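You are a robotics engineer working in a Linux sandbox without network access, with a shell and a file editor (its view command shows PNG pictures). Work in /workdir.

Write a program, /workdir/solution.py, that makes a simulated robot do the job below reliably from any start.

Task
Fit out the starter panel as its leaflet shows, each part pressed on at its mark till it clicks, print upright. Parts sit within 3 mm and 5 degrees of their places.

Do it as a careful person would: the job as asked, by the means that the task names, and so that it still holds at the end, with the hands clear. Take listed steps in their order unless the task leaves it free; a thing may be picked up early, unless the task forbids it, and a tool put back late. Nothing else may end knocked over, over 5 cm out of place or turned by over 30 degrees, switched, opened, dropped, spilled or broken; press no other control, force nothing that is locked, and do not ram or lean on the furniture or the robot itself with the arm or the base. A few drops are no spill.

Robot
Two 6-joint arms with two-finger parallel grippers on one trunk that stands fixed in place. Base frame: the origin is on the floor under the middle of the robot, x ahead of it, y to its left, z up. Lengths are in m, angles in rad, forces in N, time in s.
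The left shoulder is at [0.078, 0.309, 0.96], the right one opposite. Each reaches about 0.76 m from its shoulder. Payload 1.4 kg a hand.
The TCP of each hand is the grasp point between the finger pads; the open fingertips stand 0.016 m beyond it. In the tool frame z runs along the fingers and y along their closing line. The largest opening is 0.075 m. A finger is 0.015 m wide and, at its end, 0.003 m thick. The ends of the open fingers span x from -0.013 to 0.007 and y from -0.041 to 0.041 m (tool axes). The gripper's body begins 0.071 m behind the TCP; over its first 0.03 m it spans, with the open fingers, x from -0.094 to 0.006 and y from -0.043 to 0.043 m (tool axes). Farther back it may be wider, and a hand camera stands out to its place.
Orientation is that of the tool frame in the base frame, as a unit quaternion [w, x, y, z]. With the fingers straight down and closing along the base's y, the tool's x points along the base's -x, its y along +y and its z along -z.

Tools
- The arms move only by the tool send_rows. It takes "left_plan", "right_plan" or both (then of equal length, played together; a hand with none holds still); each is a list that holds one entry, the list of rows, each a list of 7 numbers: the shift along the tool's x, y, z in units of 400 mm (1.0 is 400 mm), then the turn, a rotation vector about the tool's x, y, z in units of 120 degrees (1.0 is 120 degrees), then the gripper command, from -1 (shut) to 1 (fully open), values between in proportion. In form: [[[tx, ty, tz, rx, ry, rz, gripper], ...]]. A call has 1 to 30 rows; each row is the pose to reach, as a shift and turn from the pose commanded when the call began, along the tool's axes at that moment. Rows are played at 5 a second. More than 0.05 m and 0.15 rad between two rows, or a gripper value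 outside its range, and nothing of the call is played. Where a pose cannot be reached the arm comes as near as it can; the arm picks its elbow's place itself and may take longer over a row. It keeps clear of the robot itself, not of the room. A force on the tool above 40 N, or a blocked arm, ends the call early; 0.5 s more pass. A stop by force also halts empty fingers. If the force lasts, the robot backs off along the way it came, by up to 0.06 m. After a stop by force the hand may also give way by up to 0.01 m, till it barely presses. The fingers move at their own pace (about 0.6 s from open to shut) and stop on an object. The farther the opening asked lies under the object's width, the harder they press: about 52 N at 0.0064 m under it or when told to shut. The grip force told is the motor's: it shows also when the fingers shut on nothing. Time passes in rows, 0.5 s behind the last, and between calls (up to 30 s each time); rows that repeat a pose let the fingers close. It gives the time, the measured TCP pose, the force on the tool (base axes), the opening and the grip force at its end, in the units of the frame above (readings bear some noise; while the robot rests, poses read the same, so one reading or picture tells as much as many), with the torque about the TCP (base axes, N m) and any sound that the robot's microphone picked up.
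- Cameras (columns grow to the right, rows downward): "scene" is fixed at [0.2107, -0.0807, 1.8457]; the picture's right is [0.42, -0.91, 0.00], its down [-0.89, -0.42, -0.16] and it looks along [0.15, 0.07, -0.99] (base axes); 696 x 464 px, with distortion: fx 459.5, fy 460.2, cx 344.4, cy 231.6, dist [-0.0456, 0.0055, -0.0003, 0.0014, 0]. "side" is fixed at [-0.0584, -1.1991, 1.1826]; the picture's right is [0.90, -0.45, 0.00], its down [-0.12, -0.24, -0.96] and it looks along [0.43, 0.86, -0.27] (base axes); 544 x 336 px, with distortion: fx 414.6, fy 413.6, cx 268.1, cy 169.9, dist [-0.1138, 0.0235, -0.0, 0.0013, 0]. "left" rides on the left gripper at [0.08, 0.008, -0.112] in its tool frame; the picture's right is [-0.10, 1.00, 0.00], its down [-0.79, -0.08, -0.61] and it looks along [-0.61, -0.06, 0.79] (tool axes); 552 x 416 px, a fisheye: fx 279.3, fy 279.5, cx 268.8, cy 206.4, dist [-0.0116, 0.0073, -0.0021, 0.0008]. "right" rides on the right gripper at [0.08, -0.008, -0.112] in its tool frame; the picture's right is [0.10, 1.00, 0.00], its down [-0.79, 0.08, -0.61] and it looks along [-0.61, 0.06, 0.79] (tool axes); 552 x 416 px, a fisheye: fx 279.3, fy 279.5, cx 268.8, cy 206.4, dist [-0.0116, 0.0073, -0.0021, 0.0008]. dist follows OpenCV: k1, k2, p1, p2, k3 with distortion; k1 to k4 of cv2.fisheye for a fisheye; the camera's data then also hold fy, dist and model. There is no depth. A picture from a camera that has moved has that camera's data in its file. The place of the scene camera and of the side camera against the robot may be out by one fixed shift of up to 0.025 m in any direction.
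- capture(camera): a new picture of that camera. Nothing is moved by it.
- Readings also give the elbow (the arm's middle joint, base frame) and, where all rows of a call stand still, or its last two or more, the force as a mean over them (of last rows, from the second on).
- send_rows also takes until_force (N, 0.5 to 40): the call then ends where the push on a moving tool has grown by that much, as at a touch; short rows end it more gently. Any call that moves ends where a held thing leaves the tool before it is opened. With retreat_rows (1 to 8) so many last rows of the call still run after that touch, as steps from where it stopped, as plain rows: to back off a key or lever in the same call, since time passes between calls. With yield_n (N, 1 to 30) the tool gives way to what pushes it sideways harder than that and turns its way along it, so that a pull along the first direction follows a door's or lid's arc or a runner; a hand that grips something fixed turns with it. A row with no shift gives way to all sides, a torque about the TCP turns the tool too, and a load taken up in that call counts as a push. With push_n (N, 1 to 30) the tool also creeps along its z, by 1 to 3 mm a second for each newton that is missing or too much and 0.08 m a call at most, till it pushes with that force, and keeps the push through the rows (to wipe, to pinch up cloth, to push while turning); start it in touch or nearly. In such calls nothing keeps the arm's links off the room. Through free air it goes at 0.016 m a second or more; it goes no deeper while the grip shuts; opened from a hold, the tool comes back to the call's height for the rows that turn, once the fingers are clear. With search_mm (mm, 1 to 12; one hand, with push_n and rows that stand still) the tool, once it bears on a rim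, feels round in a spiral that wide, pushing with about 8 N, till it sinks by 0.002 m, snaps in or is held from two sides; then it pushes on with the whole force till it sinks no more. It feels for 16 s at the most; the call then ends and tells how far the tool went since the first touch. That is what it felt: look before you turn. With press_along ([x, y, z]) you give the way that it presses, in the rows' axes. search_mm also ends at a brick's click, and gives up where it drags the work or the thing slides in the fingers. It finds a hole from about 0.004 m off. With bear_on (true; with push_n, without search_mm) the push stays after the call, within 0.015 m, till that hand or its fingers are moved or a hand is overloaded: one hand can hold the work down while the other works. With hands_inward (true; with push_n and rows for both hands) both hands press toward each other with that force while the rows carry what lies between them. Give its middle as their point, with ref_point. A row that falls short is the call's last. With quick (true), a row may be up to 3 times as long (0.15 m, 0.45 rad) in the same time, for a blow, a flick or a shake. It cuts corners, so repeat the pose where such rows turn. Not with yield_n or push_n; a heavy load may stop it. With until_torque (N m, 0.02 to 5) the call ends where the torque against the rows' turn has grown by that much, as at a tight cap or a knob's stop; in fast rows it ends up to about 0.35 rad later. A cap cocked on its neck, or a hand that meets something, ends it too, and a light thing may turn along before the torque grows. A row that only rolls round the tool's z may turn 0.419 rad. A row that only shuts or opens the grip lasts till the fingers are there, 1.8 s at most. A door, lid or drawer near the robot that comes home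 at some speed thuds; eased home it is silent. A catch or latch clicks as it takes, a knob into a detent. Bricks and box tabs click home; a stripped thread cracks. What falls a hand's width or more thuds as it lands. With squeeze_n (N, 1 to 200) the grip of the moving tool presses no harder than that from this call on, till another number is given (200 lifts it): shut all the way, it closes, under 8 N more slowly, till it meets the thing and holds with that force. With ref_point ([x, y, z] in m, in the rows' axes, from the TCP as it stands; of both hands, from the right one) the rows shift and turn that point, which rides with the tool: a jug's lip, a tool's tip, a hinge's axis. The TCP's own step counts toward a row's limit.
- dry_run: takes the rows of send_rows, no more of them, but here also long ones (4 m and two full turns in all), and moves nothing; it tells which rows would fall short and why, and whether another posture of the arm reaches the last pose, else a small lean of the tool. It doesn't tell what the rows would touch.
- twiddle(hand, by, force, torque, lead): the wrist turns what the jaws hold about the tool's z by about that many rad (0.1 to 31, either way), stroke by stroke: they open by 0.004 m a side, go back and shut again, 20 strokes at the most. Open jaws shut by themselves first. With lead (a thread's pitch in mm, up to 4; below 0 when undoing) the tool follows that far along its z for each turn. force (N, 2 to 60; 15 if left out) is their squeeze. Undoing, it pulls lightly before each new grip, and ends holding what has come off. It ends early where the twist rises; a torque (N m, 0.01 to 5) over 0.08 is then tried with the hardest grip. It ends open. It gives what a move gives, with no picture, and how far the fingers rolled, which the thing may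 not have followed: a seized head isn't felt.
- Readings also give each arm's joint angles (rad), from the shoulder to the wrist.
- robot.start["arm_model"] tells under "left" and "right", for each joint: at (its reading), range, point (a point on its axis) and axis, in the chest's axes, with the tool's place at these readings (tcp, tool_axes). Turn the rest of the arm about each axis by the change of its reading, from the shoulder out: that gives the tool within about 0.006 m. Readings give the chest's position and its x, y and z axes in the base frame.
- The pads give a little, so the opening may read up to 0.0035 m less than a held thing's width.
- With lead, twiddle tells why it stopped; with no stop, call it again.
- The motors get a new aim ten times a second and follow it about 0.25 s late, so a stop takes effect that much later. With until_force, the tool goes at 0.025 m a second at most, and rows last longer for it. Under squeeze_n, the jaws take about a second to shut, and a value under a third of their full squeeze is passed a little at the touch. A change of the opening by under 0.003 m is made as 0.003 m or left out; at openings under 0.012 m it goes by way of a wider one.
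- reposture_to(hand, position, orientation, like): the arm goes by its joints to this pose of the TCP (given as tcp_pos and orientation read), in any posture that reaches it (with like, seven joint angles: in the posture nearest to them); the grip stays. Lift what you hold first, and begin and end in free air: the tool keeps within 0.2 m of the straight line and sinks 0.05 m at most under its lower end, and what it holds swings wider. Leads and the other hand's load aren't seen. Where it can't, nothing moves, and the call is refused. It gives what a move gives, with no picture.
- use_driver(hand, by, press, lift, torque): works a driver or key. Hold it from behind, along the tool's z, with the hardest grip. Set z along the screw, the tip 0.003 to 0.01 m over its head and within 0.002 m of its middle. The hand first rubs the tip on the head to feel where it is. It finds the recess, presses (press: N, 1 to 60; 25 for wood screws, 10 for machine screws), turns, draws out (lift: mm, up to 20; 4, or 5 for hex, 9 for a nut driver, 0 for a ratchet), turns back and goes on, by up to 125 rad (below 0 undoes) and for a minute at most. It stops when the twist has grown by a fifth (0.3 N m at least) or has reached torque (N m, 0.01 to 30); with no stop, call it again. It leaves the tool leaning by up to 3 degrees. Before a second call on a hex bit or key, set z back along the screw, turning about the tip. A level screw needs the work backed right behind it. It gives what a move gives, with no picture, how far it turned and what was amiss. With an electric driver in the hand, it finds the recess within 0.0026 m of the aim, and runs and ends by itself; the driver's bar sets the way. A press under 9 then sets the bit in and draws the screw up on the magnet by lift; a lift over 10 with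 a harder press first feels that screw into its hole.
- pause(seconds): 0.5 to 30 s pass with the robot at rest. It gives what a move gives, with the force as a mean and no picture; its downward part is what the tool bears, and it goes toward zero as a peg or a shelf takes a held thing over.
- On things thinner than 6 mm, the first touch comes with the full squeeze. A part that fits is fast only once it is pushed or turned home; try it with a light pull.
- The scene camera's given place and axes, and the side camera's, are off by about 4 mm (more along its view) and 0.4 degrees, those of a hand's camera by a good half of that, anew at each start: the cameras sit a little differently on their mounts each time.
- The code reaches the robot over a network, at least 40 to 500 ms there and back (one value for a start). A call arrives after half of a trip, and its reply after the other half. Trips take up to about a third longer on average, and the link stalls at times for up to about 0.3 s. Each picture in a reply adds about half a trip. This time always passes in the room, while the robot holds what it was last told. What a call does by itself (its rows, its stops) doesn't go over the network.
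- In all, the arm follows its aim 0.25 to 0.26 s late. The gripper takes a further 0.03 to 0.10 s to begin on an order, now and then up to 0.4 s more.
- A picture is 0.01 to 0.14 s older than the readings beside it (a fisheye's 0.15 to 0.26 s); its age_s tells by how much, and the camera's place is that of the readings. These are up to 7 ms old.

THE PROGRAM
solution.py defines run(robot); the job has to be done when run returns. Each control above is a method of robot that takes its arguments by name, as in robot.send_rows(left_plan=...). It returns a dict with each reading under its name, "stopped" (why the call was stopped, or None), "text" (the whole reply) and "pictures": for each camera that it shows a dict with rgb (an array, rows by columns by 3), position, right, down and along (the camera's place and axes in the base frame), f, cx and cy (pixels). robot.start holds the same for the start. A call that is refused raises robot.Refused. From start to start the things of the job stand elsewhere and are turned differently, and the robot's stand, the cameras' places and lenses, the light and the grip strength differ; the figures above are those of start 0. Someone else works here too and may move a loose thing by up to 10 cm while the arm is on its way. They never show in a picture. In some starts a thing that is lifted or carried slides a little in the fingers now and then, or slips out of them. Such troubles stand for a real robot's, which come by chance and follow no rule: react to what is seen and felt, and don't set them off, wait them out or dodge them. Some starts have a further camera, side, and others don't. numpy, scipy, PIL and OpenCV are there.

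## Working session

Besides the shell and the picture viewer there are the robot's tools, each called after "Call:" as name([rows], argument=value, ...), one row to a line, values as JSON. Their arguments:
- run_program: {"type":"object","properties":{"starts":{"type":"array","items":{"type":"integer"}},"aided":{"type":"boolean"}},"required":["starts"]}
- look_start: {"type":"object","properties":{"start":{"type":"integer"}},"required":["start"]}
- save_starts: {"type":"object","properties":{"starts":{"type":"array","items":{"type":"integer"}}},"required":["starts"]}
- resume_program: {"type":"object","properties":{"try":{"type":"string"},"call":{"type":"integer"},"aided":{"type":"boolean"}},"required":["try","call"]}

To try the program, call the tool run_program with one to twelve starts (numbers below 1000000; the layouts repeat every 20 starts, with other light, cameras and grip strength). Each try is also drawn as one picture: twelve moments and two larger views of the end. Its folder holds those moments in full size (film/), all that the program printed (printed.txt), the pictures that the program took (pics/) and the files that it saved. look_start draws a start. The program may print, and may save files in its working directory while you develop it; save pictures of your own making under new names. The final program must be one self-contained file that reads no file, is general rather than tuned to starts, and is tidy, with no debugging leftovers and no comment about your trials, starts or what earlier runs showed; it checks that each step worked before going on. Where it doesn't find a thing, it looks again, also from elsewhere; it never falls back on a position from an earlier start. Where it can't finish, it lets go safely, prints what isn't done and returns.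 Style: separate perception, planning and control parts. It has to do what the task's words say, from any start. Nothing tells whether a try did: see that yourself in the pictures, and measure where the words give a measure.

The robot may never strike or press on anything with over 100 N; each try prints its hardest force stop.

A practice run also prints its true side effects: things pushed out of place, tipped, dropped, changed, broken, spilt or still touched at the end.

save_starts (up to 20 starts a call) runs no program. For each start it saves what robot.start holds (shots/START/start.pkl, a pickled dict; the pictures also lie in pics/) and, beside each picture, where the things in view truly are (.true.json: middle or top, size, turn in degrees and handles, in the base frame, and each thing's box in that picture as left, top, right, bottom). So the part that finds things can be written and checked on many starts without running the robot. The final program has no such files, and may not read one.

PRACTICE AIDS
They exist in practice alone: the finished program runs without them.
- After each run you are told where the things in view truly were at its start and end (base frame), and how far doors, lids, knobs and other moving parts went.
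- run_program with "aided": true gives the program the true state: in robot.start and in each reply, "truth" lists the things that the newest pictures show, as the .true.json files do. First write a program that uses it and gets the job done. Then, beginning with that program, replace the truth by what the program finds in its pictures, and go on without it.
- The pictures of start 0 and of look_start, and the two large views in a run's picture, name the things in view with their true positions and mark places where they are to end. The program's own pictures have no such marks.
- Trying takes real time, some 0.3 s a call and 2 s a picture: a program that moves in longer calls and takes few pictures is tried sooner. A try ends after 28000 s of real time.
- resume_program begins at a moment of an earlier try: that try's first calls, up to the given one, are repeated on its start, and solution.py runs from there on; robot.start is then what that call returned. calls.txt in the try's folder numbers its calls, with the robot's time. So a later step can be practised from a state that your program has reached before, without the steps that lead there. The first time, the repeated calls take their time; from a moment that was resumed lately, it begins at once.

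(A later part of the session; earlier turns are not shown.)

View /workdir/tmp/a.png

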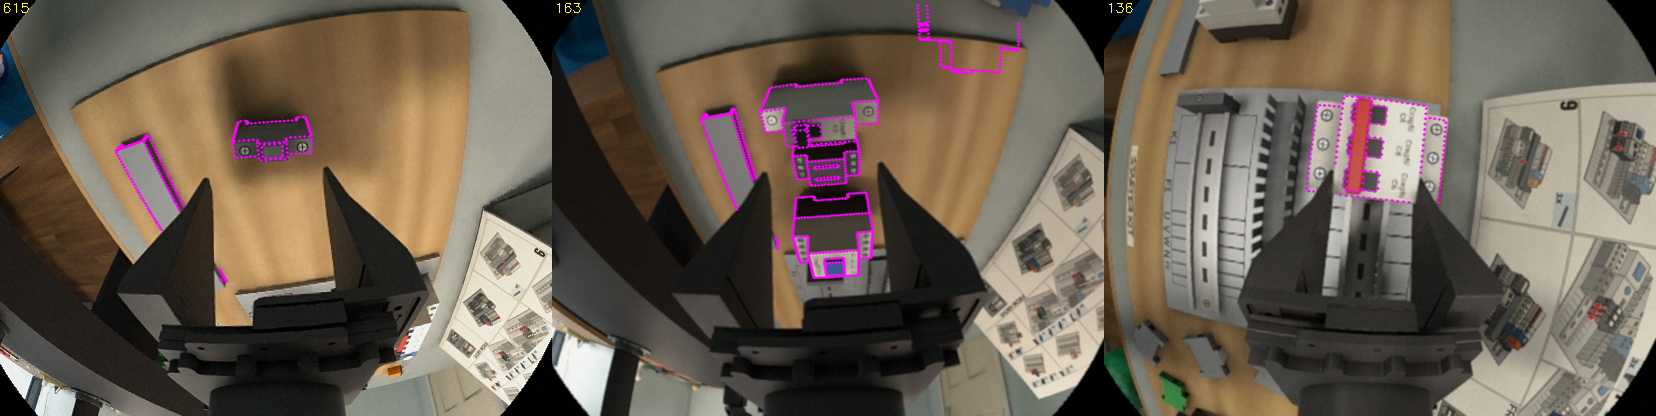

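```bash
cd /workdir && wc -l src/* && cat dev/build.sh dev/mk.sh dev/y0.py && cat src/k_arm.py
```

```text
    66 src/a_geometry.py
   132 src/b_shapes.py
   140 src/c_kit.py
   139 src/d_robot.py
   220 src/e_vision.py
   160 src/f_calibration.py
   298 src/g_finding.py
   105 src/g_scene.py
   208 src/h_planning.py
   268 src/i_regrasp.py
   198 src/k_arm.py
   438 src/l_skills.py
  2372 total
#!/bin/bash
cd /workdir; cat src/[a-z]_*.py > dev/lib.py; (cat dev/lib.py; echo; echo "def note(*a,**k): pass") > dev/libn.py
#!/bin/bash
cd /workdir; bash dev/build.sh; (echo "import os; os.environ['OPENBLAS_NUM_THREADS']='1'"; cat dev/lib.py; for f in "$@"; do cat dev/$f.py; done) > solution.py; python -m py_compile solution.py

# ---- dev
import pickle,time,sys,builtins
np.set_printoptions(suppress=True,linewidth=200,precision=1)
cv2.setNumThreads(1)
OUT=open('out.txt','w'); LOGF=[open('log00.pkl','wb')]; CUR={}; N=[0]; CELL=[None]; T0=time.time(); SB=[0]
CAP_MIN=125; CAP_CALLS=2300; CAP_SB=6; ONLY=None; GO_ON=True; HOOK=lambda c,i:0
RNG=np.random.default_rng()
class Cap(BaseException): pass
class Skip(BaseException): pass
def print(*a,file=None,**k):
    if file: builtins.print(*a,file=file,**k)
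def variant():
    v=bool(RNG.random()<.5); note('   variant',v); return v
def flush():
    if LOGF[-1].tell()>30e6: LOGF.append(open('log%02d.pkl'%len(LOGF),'wb'))
    if CUR: pickle.dump(dict(CUR),LOGF[-1]); LOGF[-1].flush(); CUR.clear()
def note(*a,end='\n',look=None,move=None,setback=0,**k):
    if a: print(*a,file=OUT,flush=True,end=end)
    CUR.update(k)
    if setback:
        SB[0]+=1
        if SB[0]>CAP_SB: raise Skip()
    if look:
        c,v=look; a=c.arm; CELL[0]=c
        CUR.update(T=v.T,tool=a.tool,q=a.q,drift=a.drift,gap=a.gap,torques=a.torques,match=v.match,parts=[(p.kind.name,p.T,p.seated,p.facing) for p in c.scene.parts],load=c.scene.parts.index(c.load) if c.load else None,leaflet=c.scene.leaflet and c.scene.leaflet.T,
                   cal={h:(x.values,x.base,x.mount) for h,x in c.calibrations.items()})
        if c.scene.parts or v.match<.45: note('    #%d m%.2f e%.1f'%(N[0],v.match,1000*np.linalg.norm(apply(v.T,[0,0,.15])-apply(CUR['before'],[0,0,.15]))),end='')
    if move:
        s,m=move; s=[x is s for x in STEPS].index(True); CUR['step']=s
        note('STEP',s,m.part.kind.name,m.hold.hand,'press' if m.pressing else 'down','cost %.1f'%m.cost,'at',m.part.middle*1000,'up',m.part.T[2,:3],'z',(m.part.T@m.hold.reach)[:3,2],'pad',apply(m.hold.grasp,PAD)*1000,'y',m.hold.grasp[:3,1],'#',N[0],'cpu %.0f'%time.process_time(),'min %.0f'%((time.time()-T0)/60))
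class Rec:
    def __init__(s,r): s.r=r; s.start=r.start; s.Refused=r.Refused
    def __getattr__(s,n):
        def f(**k):
            if N[0]>CAP_CALLS or time.time()-T0>60*CAP_MIN: raise Cap()
            flush(); N[0]+=1; rep=getattr(s.r,n)(**k); r=dict(rep); r.pop('text',0)
            if n=='capture':
                p=dict(r['pictures'][k['camera']]); p['rgb']=cv2.imencode('.jpg',np.asarray(p['rgb']),[1,97,cv2.IMWRITE_JPEG_SAMPLING_FACTOR,0x111111])[1]; r['pictures']=p
            CUR.update(n=N[0],kind=n,rep=r,cam=k.get('camera'),held=CELL[0] and CELL[0].load and CELL[0].load.kind.name,tq=CELL[0] and CELL[0].arm.torques)
            odd={x:rep[x] for x in rep if x not in s.start and x!='truth' and 'mean' not in x and 'allow' not in x and 'stop' not in x}
            if n!='capture' and (odd or rep.get('stopped')): note('   !!',N[0],odd,rep.get('stopped'))
            return rep
        return f
def run(robot):
    import traceback
    CUR.update(n=0,kind='start',rep={k:v for k,v in robot.start.items() if k!='pictures'}); res=''
    try:
        cell=Workcell(Rec(robot)); cell.start_up(); note('MISSING',[k.name for k in cell.scene.missing])
        for i,step in enumerate(STEPS):
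            if ONLY and i not in ONLY: continue
            if step.base and not any(p.kind is step.base.kind for p in cell.scene.fitted): continue
            SB[0]=0; HOOK(cell,i)
            try: ok=do_step(cell,step)
            except Skip: ok=False
            except Exception:
                note(traceback.format_exc()); ok=False; res+='E'
                if res.count('E')>1: raise
            res+=('.' if not SB[0] else str(SB[0])) if ok else 'F'
            if not ok:
                note('FAILED',i)
                if not GO_ON: break
        finish(cell,step)
    except Cap: note('CAP'); res+=' cap'
    except Exception: note(traceback.format_exc()); res+=' exc'
    finally: flush(); note('END calls',N[0],'cpu %.0f'%time.process_time()); builtins.print(res,N[0],'calls %.0f min'%((time.time()-T0)/60))


# =============================================================================
# Control: one arm, steered by its joints
# =============================================================================

class Setback(Exception):
    """A step went wrong in a way that a fresh look and another attempt may mend."""


class Lag:
    """How far ahead of the soft, sticky joints their aims have to be; learnt from moves through free air.

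    The unknowns, six of each: the joints' friction, their droop, and an offset of the commanded pose."""

    FRICTION = np.array([3.5, 5.5, 7, 9.5, 10.5, 11]) * 0.001
    SIGMA = np.r_[0.3 * FRICTION, [0.003] * 6, [0.7 * MM] * 3, [0.002] * 3]
    FRICTION_BY_LOAD = np.array([0.1, 0.125, 0.1, 0.08, 0.11, 0.1])
    DROOP_BY_WEIGHT = np.array([0, 0.03, 0, 0, 0.06, 0])

    def __init__(self, kinematics):
        self.kinematics = kinematics
        self.values, self.covariance = np.r_[self.FRICTION, np.zeros(12)], np.diag(self.SIGMA ** 2)

    def _slopes(self, q, direction):
        return np.c_[np.diag(direction), np.eye(6), np.linalg.pinv(self.kinematics.jacobian(q, PAD))]

    def lead(self, q, direction, torques):
        """For joints to move in these directions (0: to rest easy) while they put these torques on a load."""
        weight = self.kinematics.weight_torques(q)
        effort = torques - self.DROOP_BY_WEIGHT * weight + direction * self.FRICTION_BY_LOAD * np.abs(weight - torques)
        return self._slopes(q, direction) @ self.values + effort / JOINT_STIFFNESS

    def learn(self, q, direction, surprise):
        slopes, surprise = self._slopes(q, direction)[direction != 0], surprise[direction != 0]
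        noise = (slopes[:, 12:] * self.SIGMA[12:] ** 2) @ slopes[:, 12:].T + 0.0015 ** 2 * np.eye(len(slopes))
        self.covariance += np.diag((0.07 * self.SIGMA) ** 2)
        spread = slopes @ self.covariance @ slopes.T
        misfit = surprise @ np.linalg.solve(spread + noise, surprise)
        gain = self.covariance @ slopes.T @ np.linalg.inv(spread + noise * max(misfit / 12, 1) ** 2)
        self.values += gain @ surprise
        self.covariance -= gain @ slopes @ self.covariance


class Arm:
    """Sends rows that make the joints follow given angles."""

    REST = np.zeros(6)

    def __init__(self, robot, hand):
        self.robot, self.hand = robot, hand
        self.kinematics = Kinematics(hand)
        self.lag, self.calibration, self.correction = Lag(self.kinematics), None, pose()
        self.q, self.drift, self.torques = np.zeros((3, 6))
        self.aim, self.opening, self.burden, self.clicked = None, FULL_GAP, 0.0, False
        self.read(robot.start)

    def read(self, reply):
        """Take in a reply.  The joints read in coarse steps; the places of the tool and the elbow refine them."""
        w, *xyz = reply[self.hand + "_orientation"]
        self.told = pose(Rotation.from_quat([*xyz, w]).as_matrix(), reply[self.hand + "_tcp_pos"])
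        q = self.kinematics.refine(np.delete(reply[self.hand + "_joint angles"], 2), self.told[:3, 3], reply[self.hand + "_elbow"])
        self.drift = np.clip(self.drift + (q - self.q) / 0.002, -1, 1)
        self.q, self.gap = q, reply[self.hand + "_finger_gap"]
        for sound in re.findall("snap|click|pop", str(reply.get("heard"))):
            self.clicked = sound != "pop"

    @property
    def tool(self):
        """The tool's pose in the world, as corrected by the last picture."""
        return self.correction @ self.calibration.tool(self.q, self.drift, self.torques)

    @property
    def centred(self):
        """The readings with each joint in the middle of its play."""
        return self.q - self._play(self.q, self.drift)

    def joints(self, tool):
        return self.calibration.joints(inverse(self.correction) @ tool)

    def jacobian(self, point):
        return self.calibration.jacobian(self.q, point)

    def _play(self, q, direction):
        return self.calibration.true_angles(q) - self.calibration.true_angles(q, direction) if self.calibration else 0

    def _aim(self, q, direction):
        lifting = self.burden * self.kinematics.jacobian(q, PAD)[2]
        return q + self._play(q, direction) + self.lag.lead(q, direction, self.torques + lifting)

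    def _resume(self):
        """Command the pose that the arm has, so that rows count from a known pose again."""
        self.aim, T = self.q, self.kinematics.forward(self.q)
        x, y, z, w = Rotation.from_matrix(T[:3, :3]).as_quat().tolist()
        with contextlib.suppress(self.robot.Refused):
            self.read(self.robot.reposture_to(hand=self.hand, position=T[:3, 3].tolist(), orientation=[w, x, y, z],
                                              like=np.insert(self.q, 2, 0).tolist()))

    def _send(self, aims, pace=1.0):
        """Lead the joints' aims through these angles, at that share of the top speed."""
        if self.aim is None:
            self._resume()
        steps, last = [], self.aim
        for aim in np.clip(aims, JOINT_LOW + 0.003, JOINT_HIGH - 0.003):
            poses = self.kinematics.forward(np.linspace(last, aim, 9))
            moves = np.linalg.inv(poses[:-1]) @ poses[1:]
            size = max(np.linalg.norm(moves[:, :3, 3], axis=1).max() / 0.046,
                       np.linalg.norm(rotvec(moves[:, :3, :3]), axis=1).max() / 0.135)
            steps += list(np.linspace(last, aim, int(8 * size / pace) + 2)[1:])
            last = aim
        for first in range(0, len(steps), 20):
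            chunk = steps[first:first + 20]
            moves = inverse(self.kinematics.forward(self.aim)) @ self.kinematics.forward(chunk)
            rows = np.c_[moves[:, :3, 3] / 0.4, rotvec(moves[:, :3, :3]) / np.radians(120),
                         np.full(len(chunk), np.clip(2 * self.opening / FULL_GAP - 1, -1, 1))]
            try:
                reply = self.robot.send_rows(**{self.hand + "_plan": [rows.tolist()]})
            except self.robot.Refused as refusal:
                raise Setback(f"the {self.hand} arm refused a move: {refusal}") from None
            self.read(reply)
            self.aim = chunk[-1]
            if reply["stopped"] or any("out of reach" in key for key in reply):
                self.aim, self.torques = None, self.REST
                raise Setback(f"the {self.hand} arm fell short: {reply['stopped'] or 'out of reach'}")

    def follow(self, waypoints, pace=1.0):
        """Move through free air along these readings."""
        self.torques = self.REST
        aims, last = [], self.centred
        for q in waypoints:
            travel = q - last
            direction = np.clip(travel / 0.004, -1, 1)
            under_way = last + travel * min(0.03 / (np.abs(travel).max() + 1e-9), 0.3)
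            aims += [self._aim(under_way, direction), self._aim(q, direction)]
            last = q
        self._send(aims + aims[-1:] * 2, pace)
        note(follow=(self.hand, last - travel, last, self.aim, self.q))
        note("f%.1f" % (apart(self.kinematics.forward(last), self.kinematics.forward(self.centred))[0] * 1000), end=" ")
        if np.abs(travel).max() > 0.2:
            self.lag.learn(last, direction * (np.abs(travel) > 0.015), last - self.centred)

    def _step(self, step, urge=0.0, pace=1.0):
        """Move some joints a little, with an extra urge against sticking, while the others rest."""
        before = self.centred
        self._send([self._aim(before + step + urge * np.sign(step), np.sign(step))] * 2, pace)
        note(nudge=(self.hand, before, before + step, self.aim, self.centred))
        return (self.centred - before) * np.sign(step) < 0.4 * np.abs(step)

    def steer(self, tool, tolerance, point=PAD, weights=PLAIN_WEIGHTS):
        """Go slowly to a nearby pose, till a point of the tool frame misses its place by a weighted twist this small."""
        q, urge = self.joints(tool), np.zeros(6)
        if np.abs(q - self.q).max() > 0.7:
            raise Setback(f"the {self.hand} hand's goal has moved too far")
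        if self.torques.any() or np.linalg.norm(PLAIN_WEIGHTS @ self.jacobian(point) @ (q - self.centred)) > 6 * MM:
            self.follow([q], 0.35)
        for _ in range(6):
            jacobian = weights @ self.jacobian(point)
            error = jacobian @ (q - self.centred)
            step = plan_nudge(jacobian, error)
            note("%.1f" % (np.linalg.norm(error) * 1000), end=" ")
            if not tolerance < np.linalg.norm(error) < 15 * MM or not step.any() or urge.max() > 0.007:
                break
            urge += 0.0025 * self._step(step, urge)
        if np.linalg.norm(jacobian @ (q - self.centred)) > 5 * MM:
            raise Setback(f"something is in the way of the {self.hand} hand")

    def lower(self, point, height):
        """Lower a point of the tool frame by the shoulder alone, so that its way there is certain."""
        step = SHOULDER * max(height / -self.jacobian(point)[2, 1], LEAST_STEPS[1])
        if self._step(step).any():
            self._step(step, 0.005)

    def stir(self, point, offset):
        """Urge a point of the tool frame round a place beside it in a narrowing spiral, so lightly that anything stops it."""
        spiral = np.r_[0.3, 0.65, np.linspace(1, 0, 38)] * np.exp(1j * np.linspace(0, 7 * np.pi, 40))
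        jacobian = self.jacobian(point)[:2]
        compliance = jacobian * LIGHT_JOINTS / JOINT_STIFFNESS
        forces = 1.3 * np.c_[spiral.real, spiral.imag] + np.clip(np.linalg.solve(compliance @ jacobian.T, offset), -1, 1)
        steps = forces @ compliance
        self._send([self._aim(self.centred + step, np.sign(change)) for step, change in zip(steps, np.diff(steps, axis=0, prepend=0))])

    def press(self, point, force):
        """Bear with this force (world axes) on what a point of the tool frame rests on."""
        jacobian = self.jacobian(point)
        before = self.calibration.true_angles(self.q, self.drift, self.torques)
        self.torques = force @ jacobian[:3]
        give = self.calibration.true_angles(self.q, self.drift, self.torques) - before
        self._step(SHOULDER * (max(jacobian[2] @ give, 0) / -jacobian[2, 1] + 0.002), pace=0.3)

    def relax(self):
        self.torques = self.REST
        self._step(self.REST, pace=0.3)

    def grip(self, opening):
        if self.torques.any():
            self.relax()
        self.opening = opening
        self._send([self._aim(self.centred, self.REST)] * 5)
```

```bash
cd /workdir && cat src/l_skills.py
```

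```text
# =============================================================================
# Control: looking, picking, setting down and pressing on
# =============================================================================

EMPTY_GAP = 3 * MM
DITHERS = np.array([(0, 0, 0), (-1, 0.4, 0), (1, -0.4, 0), (-0.5, -0.7, 0), (0.5, 0.7, 0)]) * MM


class Workcell:
    """Both arms and the scene.  One arm works at a time, while the other is parked."""

    def __init__(self, robot):
        self.robot, self.scene = robot, Scene()
        self.arms = {hand: Arm(robot, hand) for hand in HANDS}
        self.arm = self.arms["left"]
        self.load = self.hold = None
        self.suspects, self.astray = [], False
        self.stand, self.stand_offsets = inverse(pose(about(Z, -90), (0.45, 0, 0.74))), {}
        self.random = np.random.default_rng(0)

    @property
    def foot(self):
        """The held part's origin in the tool frame."""
        return inverse(self.hold.grasp)[:3, 3]

    @property
    def calibrations(self):
        return {hand: arm.calibration for hand, arm in self.arms.items()}

    def planner(self):
        """A planner for the part in the hand."""
        return Planner(self.calibrations, self.scene.obstacles(self.load), self.load, self.hold)

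    # ---- getting about

    def space(self, arm, wary=False):
        """What an arm has to keep clear of; `wary` adds all places where an unseen part may be."""
        return Space(arm.calibration, self.scene.obstacles(self.load) + [UNSURVEYED] * wary)

    def use(self, hand):
        if self.arm is not self.arms[hand]:
            self.park()
            self.arm = self.arms[hand]
            self.arm.aim = None
        return self.arm

    def park(self):
        if np.abs(self.arm.q - PARKED).max() > 0.1:
            self.travel(PARKED)

    def travel(self, q, wary=False):
        arm = self.arm
        load = Body(self.load.shape, inverse(self.hold.grasp)) if self.load else None
        way = self.space(arm, wary).route(arm.q, q, max(arm.gap, arm.opening), load)
        if way is None:
            raise Setback(f"the {arm.hand} arm has no free way")
        arm.correction = pose()
        arm.follow(way, 0.7 if load else 1.0)

    def back_off(self):
        """Raise the hand a little, as far as the arm's reach and the robot's own body let it."""
        arm = self.arm
        q = np.array([arm.joints(shift(share * HOVER * way_out(arm.tool)) @ arm.tool) for share in (1, 0.7, 0.4)])
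        free = (joint_slack(q) > 0) & (self.space(arm).spheres(q, arm.gap)[2] > -5 * MM)
        if free.any():
            arm.follow([q[free.argmax()]], 0.35)

    # ---- looking

    def look(self):
        """A picture from the working hand, placed in the world."""
        arm, calibration = self.arm, self.arm.calibration
        arm.correction = pose()
        view = View(self.robot.capture(camera=arm.hand)["pictures"][arm.hand], arm.tool @ calibration.mount)
        view.block_hand(arm.tool, arm.gap)
        self.place_load()
        note(before=view.T)
        fit, holds = self.scene.register(view, 2 * calibration.doubt(arm.q))
        if holds:
            calibration.learn(arm.q, arm.drift, view.T, fit.information)
        arm.correction = view.T @ inverse(calibration.mount) @ inverse(arm.tool)
        self.place_load()
        note(look=(self, view))
        if self.scene.parts and fit.weight.sum() > 60 and fit.match < 0.33:
            self.astray = True
            raise Setback("the panel isn't where it was")
        return view

    def place_load(self):
        if self.load:
            self.load.T = self.arm.tool @ inverse(self.hold.grasp)

    def allow_shift(self, distance):
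        for calibration in self.calibrations.values():
            calibration.loosen(distance)

    def look_at(self, point, distance, merit):
        """Look at a point from the viewpoint that a function of the readings and lines of sight rates best."""
        for extra in (0, 0.04, 0.08):
            q, sights = self.space(self.arm, True).viewpoints(np.array(point), distance + extra)
            if len(q):
                self.arm.opening = FULL_GAP
                self.travel(q[merit(q, sights).argmax()], True)
                return [self.look()]
        return []

    def find_panel(self, *searches):
        """With the arms parked, place the robot roughly in the world, by the fixed camera."""
        picture = self.robot.capture(camera="scene")["pictures"]["scene"]
        for search in searches:
            self.stand = inverse(search_panel(View(picture, self.stand @ camera_pose(picture)), *search)) @ self.stand

    def find_panel_again(self):
        """Find out how the board has been moved."""
        self.back_off()
        self.park()
        self.find_panel((0.15, [0], range(-30, 31, 4), 12 * MM), (0.03, [0], np.arange(-3, 3.1, 0.5), 4 * MM))
        self.scene.leave_behind(self.stand @ self.stand_offsets[self.arm.hand] @ inverse(self.arm.calibration.base))
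        for hand, calibration in self.calibrations.items():
            note("  RELOCATE", to_twist(self.stand @ self.stand_offsets[hand] @ inverse(calibration.base)) * 1000)
            calibration.relocate(self.stand @ self.stand_offsets[hand])
        self.astray = False

    def calibrate(self, hand):
        """Look at the panel in postures as unlike each other as may be."""
        arm, postures, views = self.use(hand), [], []

        def merit(q, sights):
            novelty = [np.linalg.norm((q - other) * (1, 1, 1, 1, 1, 0.6), axis=1) for other in postures]
            return -4 * sights[:, 2] + (np.min(novelty, 0) if postures else -0.3 * np.abs(q[:, 5]))

        for x, y, distance in ((0, 0, 0.36), (0.03, 0, 0.33)) + ((0.05, -0.03, 0.3),) * 3 + ((0.1, 0, 0.3),):
            views += self.look_at((arm.kinematics.sign * x, y, 0), distance, merit)
            postures.append(arm.q)
        return views

    def scan(self, hand, spots, distance=0.29):
        """Look down on each of these spots; after the first survey, never twice from the same place."""
        arm = self.use(hand)

        def merit(q, sights):
            return -6 * sights[:, 2] - 0.3 * np.abs(q - arm.q).max(1) - 0.5 * np.abs(arm.calibration.tool(q)[:, 0, 0])

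        spots = spots + self.random.uniform(-0.025, 0.025, np.shape(spots)) * bool(self.scene.parts)
        return [view for x, y in spots for view in self.look_at((x, y, 0), distance, merit)]

    def scan_side(self, hand):
        spots = [(0.18, 0.16), (0.19, 0.02), (0.19, -0.13), (0.29, -0.07), (0.29, 0.08), (0.38, 0.14), (0.39, 0), (0.38, -0.14)]
        return self.scan(hand, np.array(spots) * (self.arms[hand].kinematics.sign, 1))

    def start_up(self):
        """Find the panel, learn the arms' errors, and find the parts and the leaflet."""
        mounts = {hand: inverse(arm.told) @ camera_pose(self.robot.start["pictures"][hand]) for hand, arm in self.arms.items()}
        for hand in HANDS:
            self.use(hand).follow([PARKED])
        self.find_panel((0.25, np.arange(-0.1, 0.11, 0.05), range(-30, 31, 5), 12 * MM),
                        (0.03, np.arange(-0.04, 0.041, 0.01), range(-3, 4), 6 * MM))
        for hand, arm in self.arms.items():
            arm.calibration = Calibration(arm.kinematics, self.stand, mounts[hand])
        views = []
        for hand, calibration in self.calibrations.items():
            own = self.calibrate(hand) + self.scan_side(hand)
            calibration.fingertips = find_fingertips(own, calibration.mount)
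            calibration.solve()
            self.stand_offsets[hand] = inverse(self.stand) @ calibration.base
            views += own
        self.scene.leaflet = find_leaflet(views)
        self.scene.revise(views, WHOLE_TABLE)

    def search(self, point, least=0.47):
        """Look anew at the surroundings of a point, and at the whole table if a part stays missing."""
        note("  SEARCH", point * 1000, [k.name for k in self.scene.missing])
        ring = np.array([(0, 0), (0.06, 0.06), (0.06, -0.06), (-0.06, -0.06), (-0.06, 0.06)])
        hand = self.arm.hand if abs(point[0]) < 0.08 else HANDS[int(point[0] > 0)]
        views = self.scan(hand, point[:2] + ring, 0.27)
        self.scene.revise(views, point[:2] + np.outer(SIDES, (0.18, 0.18)))
        if self.scene.missing:
            views += self.scan(hand, 1.3 * ring + (0, -0.03)) + self.scan_side(hand) + self.scan_side(HANDS[hand == HANDS[0]])
            self.scene.revise(views, WHOLE_TABLE, least)

    def watch_load(self):
        """Look how the part lies in the hand, and where that is."""
        view = self.look()
        if self.arm.gap < EMPTY_GAP or not self.scene.track_load(view, self.arm.tool, self.load):
            raise Setback(f"the {self.load.kind.name} doesn't show in the hand as it was taken")
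        self.hold = self.hold._replace(grasp=inverse(self.load.T) @ self.arm.tool)
        note(held_T=self.load.T)
        return view

    def miss(self, T):
        """By what twist, about its own origin and in the world's axes, the held part misses a pose."""
        self.place_load()
        return to_twist(shift(-T[:3, 3]) @ self.load.T @ pose(T[:3, :3].T))

    # ---- handling

    def check_pick(self, part, hold):
        """Look whether a part, and those round it, are still where a hold can take it."""
        view, scene = self.look(), self.scene
        if not scene.confirm([view], part) and scene.shown(view, part) > 0.3:
            raise Setback(f"the {part.kind.name} isn't where it was")
        if not Planner(self.calibrations, scene.obstacles(part), part).allows(hold):
            raise Setback(f"the {part.kind.name} can't be taken that way after all")
        strays = [other for other in scene.strays(view, part.middle) if other not in self.suspects]
        if strays:
            self.suspects += strays
            raise Setback(f"the {strays[0].kind.name} near the {part.kind.name} isn't where it was")

    def grasp(self, part, hold):
        """From above, bring the fingers round a part, clear of its shoulders till the last, and shut them."""
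        arm = self.arm
        arm.steer(approach(part, hold, 14 * MM, SHOULDER_ROOM), 3 * MM)
        self.check_pick(part, hold)
        arm.steer(part.T @ hold.reach, 1.8 * MM)
        slide = to_twist(inverse(part.T @ hold.reach @ shift(PAD)) @ arm.tool @ shift(PAD)) * (1, 0, 1, 0, 1, 0)
        arm.grip(0)
        note("   gap %.1f of %.1f" % (arm.gap * 1000, hold.width * 1000))
        if abs(arm.gap - hold.width) > 4 * MM:
            raise Setback(f"the fingers didn't shut on the {part.kind.name} as they should")
        self.load, self.hold = part, hold._replace(grasp=hold.grasp @ shift(PAD) @ from_twist(slide) @ shift(-PAD))
        arm.burden, arm.clicked = part.kind.weight, False
        part.visited.append(part.T)

    def pick(self, part, hold):
        arm = self.use(hold.hand)
        arm.opening = hold.opening
        self.travel(arm.calibration.joints(approach(part, hold, HOVER, SHOULDER_ROOM)))
        self.check_pick(part, hold)
        try:
            self.grasp(part, hold)
        except Setback:
            arm.grip(hold.opening)
            raise
        finally:
            self.back_off()
        self.watch_load()

    def bring(self, T, tolerance, weights=PLAIN_WEIGHTS, rounds=1):
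        """Steer the held part to a nearby pose, and look whether it is there."""
        for _ in range(rounds):
            self.arm.steer(T @ self.hold.grasp, 0.8 * tolerance, self.foot, weights)
            self.look()
            note("   at", self.miss(T) * 1000, "%.1f" % (np.linalg.norm(weights @ self.miss(T)) * 1000), held_T=self.load.T)
            if np.linalg.norm(weights @ self.miss(T)) < tolerance:
                break

    def let_go(self):
        self.arm.burden = 0.0
        self.arm.grip(self.arm.gap + JAW_ROOM)
        self.load.seated, self.load, self.hold = self.arm.clicked, None, None
        self.back_off()

    def set_down(self, T):
        arm, part = self.arm, self.load
        self.travel(arm.calibration.joints(shift(HOVER * Z) @ T @ self.hold.grasp))
        try:
            self.bring(shift(7 * MM * Z) @ T, 3 * MM, rounds=2)
        except Setback:
            if self.miss(T)[2] > 18 * MM:
                part.visited.append(T)
                raise
        arm.lower(self.foot, part.corners[:, 2].min() - BOARD_Z)
        arm.press(self.foot, -3 * Z)
        self.place_load()
        self.let_go()
        if not self.scene.confirm([self.look()], part):
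            raise Setback(f"the {part.kind.name} didn't stay as it was set down")

    def enter(self, goal, rim, leeway):
        """Line the held part up just over the rim of its seat, lower it, and feel for the place where it catches."""
        jacobian, size = self.arm.jacobian(self.foot), self.load.shape.size
        slant = 2.5 * MM * jacobian[:3, 1] / jacobian[2, 1]
        slant[0] = max(slant[0], 0.2 * MM - leeway)
        weights = sliding_weights(jacobian, 0.25, (0.02, 0.04, np.clip(2.2 * size[0], 0.025, 0.1)))
        self.bring(shift(rim * Z + slant) @ goal, 0.75 * MM, weights, rounds=3)
        self.arm.lower(self.foot, self.miss(goal)[2] - rim + 3.5 * MM)
        note("   low", self.miss(goal) * 1000)
        self.arm.stir(self.foot, -self.miss(goal)[:2])

    def press_home(self, seat, bias):
        """Press harder and harder, leaning a little towards the middle of the seat, till the part clicks or strays."""
        lean = np.clip(-1500 * self.miss(seat)[:2], -2, 2) + (bias, 0)
        for force in np.linspace(12, HARDEST_PRESS, 4):
            note("   F%.0f" % force, self.miss(seat) * 1000)
            if self.arm.clicked or np.abs(self.miss(seat)[:2]).max() > 6 * MM:
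                break
            self.arm.press(self.foot, np.r_[lean, -force])
        if self.arm.clicked: note("   click at", self.arm.torques @ np.linalg.pinv(self.arm.jacobian(self.foot)[:3]))
        self.arm.relax()

    def holds_fast(self):
        """Pull at the held part, too lightly to lift the board; tells whether it stays down."""
        arm, start = self.arm, self.arm.tool
        for height in (15 * MM, 28 * MM):
            arm.follow([arm.joints(shift(height * Z) @ start)], 0.15)
            note("   pull %.0f rose %.1f" % (height * 1000, (arm.tool[2, 3] - start[2, 3]) * 1000))
            if arm.tool[2, 3] - start[2, 3] > 7 * MM:
                return False
        arm.relax()
        return True

    def press_on(self, step, seat):
        arm, part = self.arm, self.load
        over, bias = shift(10 * MM * X + HOVER * Z) @ seat, 0.0
        self.travel(arm.calibration.joints(over @ self.hold.grasp))
        for dither in DITHERS:
            view = self.watch_load()
            if not self.planner().can_press(seat):
                raise Setback(f"the {part.kind.name} has slid in the fingers")
            for base in self.scene.fitted:
                if step.base and base.kind is step.base.kind:
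                    self.scene.confirm([view], base, 0.3)
            goal, leeway = plan_seat(self.scene, step, seat)
            note("   goal", to_twist(inverse(seat) @ goal) * 1000, "leeway %.1f" % (leeway * 1000), goal=(goal, step.rim))
            self.bring(shift(4 * MM * X + (step.rim + 8 * MM) * Z) @ goal, 3 * MM)
            self.enter(shift(dither) @ goal, step.rim, leeway)
            self.press_home(goal if step.base else seat, bias)
            if not arm.clicked:
                self.look()
                miss = self.miss(goal)[:3]
                note("   stuck", self.miss(goal) * 1000, "bias %.1f" % bias)
                arm.clicked = np.abs(miss).max() < 3 * MM and self.holds_fast()
            if arm.clicked:
                break
            if miss[2] < step.rim - 2.5 * MM:
                bias = np.clip(bias - 1500 * miss[0], -4, 2)
            arm.follow([arm.joints(over @ self.hold.grasp)], 0.35)
        else:
            raise Setback(f"the {part.kind.name} didn't click")
        part.T = goal
        self.let_go()
        self.check_seated(part)
        note("   SEATED", part.kind.name, to_twist(shift(-seat[:3, 3]) @ part.T @ pose(seat[:3, :3].T)) * 1000)

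    def check_seated(self, part):
        """Look whether a part that has clicked has stayed on, from above if the hand hides it."""
        if part.seated and not self.scene.confirm([self.look()], part):
            views = self.scan(self.arm.hand, part.middle[:2] + np.outer(SIDES, (0.04, 0.02)))
            part.seated = not any(self.scene.plain_in(view, part) for view in views) or self.scene.confirm(views, part)
        if not part.seated:
            raise Setback(f"the {part.kind.name} came off again")

    def carry_out(self, planned, step):
        """Pick a part up and take it where it goes best as it really lies in the hand."""
        part = planned.part
        self.allow_shift(0.7 * MM)
        self.pick(part, planned.hold)
        move = self.planner().towards(step.seat) if part.kind is step.kind and part.print_known else self.planner().aside(step.seat)
        note("   then", move.pressing, "%.1f" % move.cost, move.destination[:3, 3] * 1000, "z", (move.destination @ self.hold.grasp)[:3, 2])
        if np.isinf(move.cost):
            raise Setback(f"the {part.kind.name} lies badly in the hand")
        if move.pressing:
            self.press_on(step, move.destination)
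        else:
            self.set_down(move.destination)
            if planned.pressing:
                part.fumbled.append(planned.hold.reach)

    def recover(self, step):
        """After a setback: let go of a part that has clicked, set any other down, or look for it if the hand has lost it."""
        if self.load and self.arm.clicked:
            self.let_go()
        if self.astray:
            self.find_panel_again()
        if not self.load:
            return
        self.arm.grip(0)
        if self.arm.gap < EMPTY_GAP:
            self.scene.parts.remove(self.load)
            self.load, self.hold, self.arm.burden = None, None, 0.0
            self.back_off()
            self.search(self.arm.tool[:3, 3])
        else:
            self.back_off()
            with contextlib.suppress(Setback):
                self.watch_load()
            self.set_down(self.planner().aside(step.seat).destination)


# =============================================================================
# The job
# =============================================================================

def do_step(cell, step, most_moves=24, most_dead_ends=3):
    """Fit one part of the leaflet; tells whether it is on."""
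    scene, before = cell.scene, len(cell.scene.fitted)
    spared, doubtful, dead_ends = [], None, 0
    for _ in range(most_moves):
        move = None
        try:
            cell.recover(step)
            if len(scene.fitted) > before or dead_ends > most_dead_ends:
                break
            if doubtful is not None:
                cell.search(doubtful, 0.5 - 0.03 * dead_ends)
                doubtful = None
            move = plan_step(cell.calibrations, scene, step, spared)
            if move:
                note(move=(step, move))
                spared.append(move.part)
                cell.carry_out(move, step)
            else:
                note("  DEAD END")
                doubtful = next((part.middle for part in scene.loose if part.kind is step.kind), np.zeros(3))
                spared, dead_ends = [], dead_ends + 1
        except Setback as setback:
            print(f"Fitting the {step.kind.name}: {setback}.")
            note("  SETBACK", setback, setback=1)
            cell.allow_shift(3 * MM)
            if move:
                move.part.fumbled.append(move.hold.reach)
                doubtful = None if cell.load else move.part.middle
    return len(scene.fitted) > before


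def finish(cell, step):
    """Put down whatever is still in a hand, and take the hands clear."""
    for _ in range(3):
        try:
            cell.recover(step)
            return cell.park()
        except Setback as setback:
            print(f"Clearing the hands: {setback}.")


def run(robot):
    cell, left = Workcell(robot), list(STEPS)
    try:
        cell.start_up()
    except Setback as setback:
        print(f"Looking over the table: {setback}.")
    else:
        while left and do_step(cell, left[0]):
            left.pop(0)
        finish(cell, (left or STEPS)[0])
    print("Not fitted: " + ", ".join(step.kind.name for step in left) if left else "The panel is fitted out.")
```

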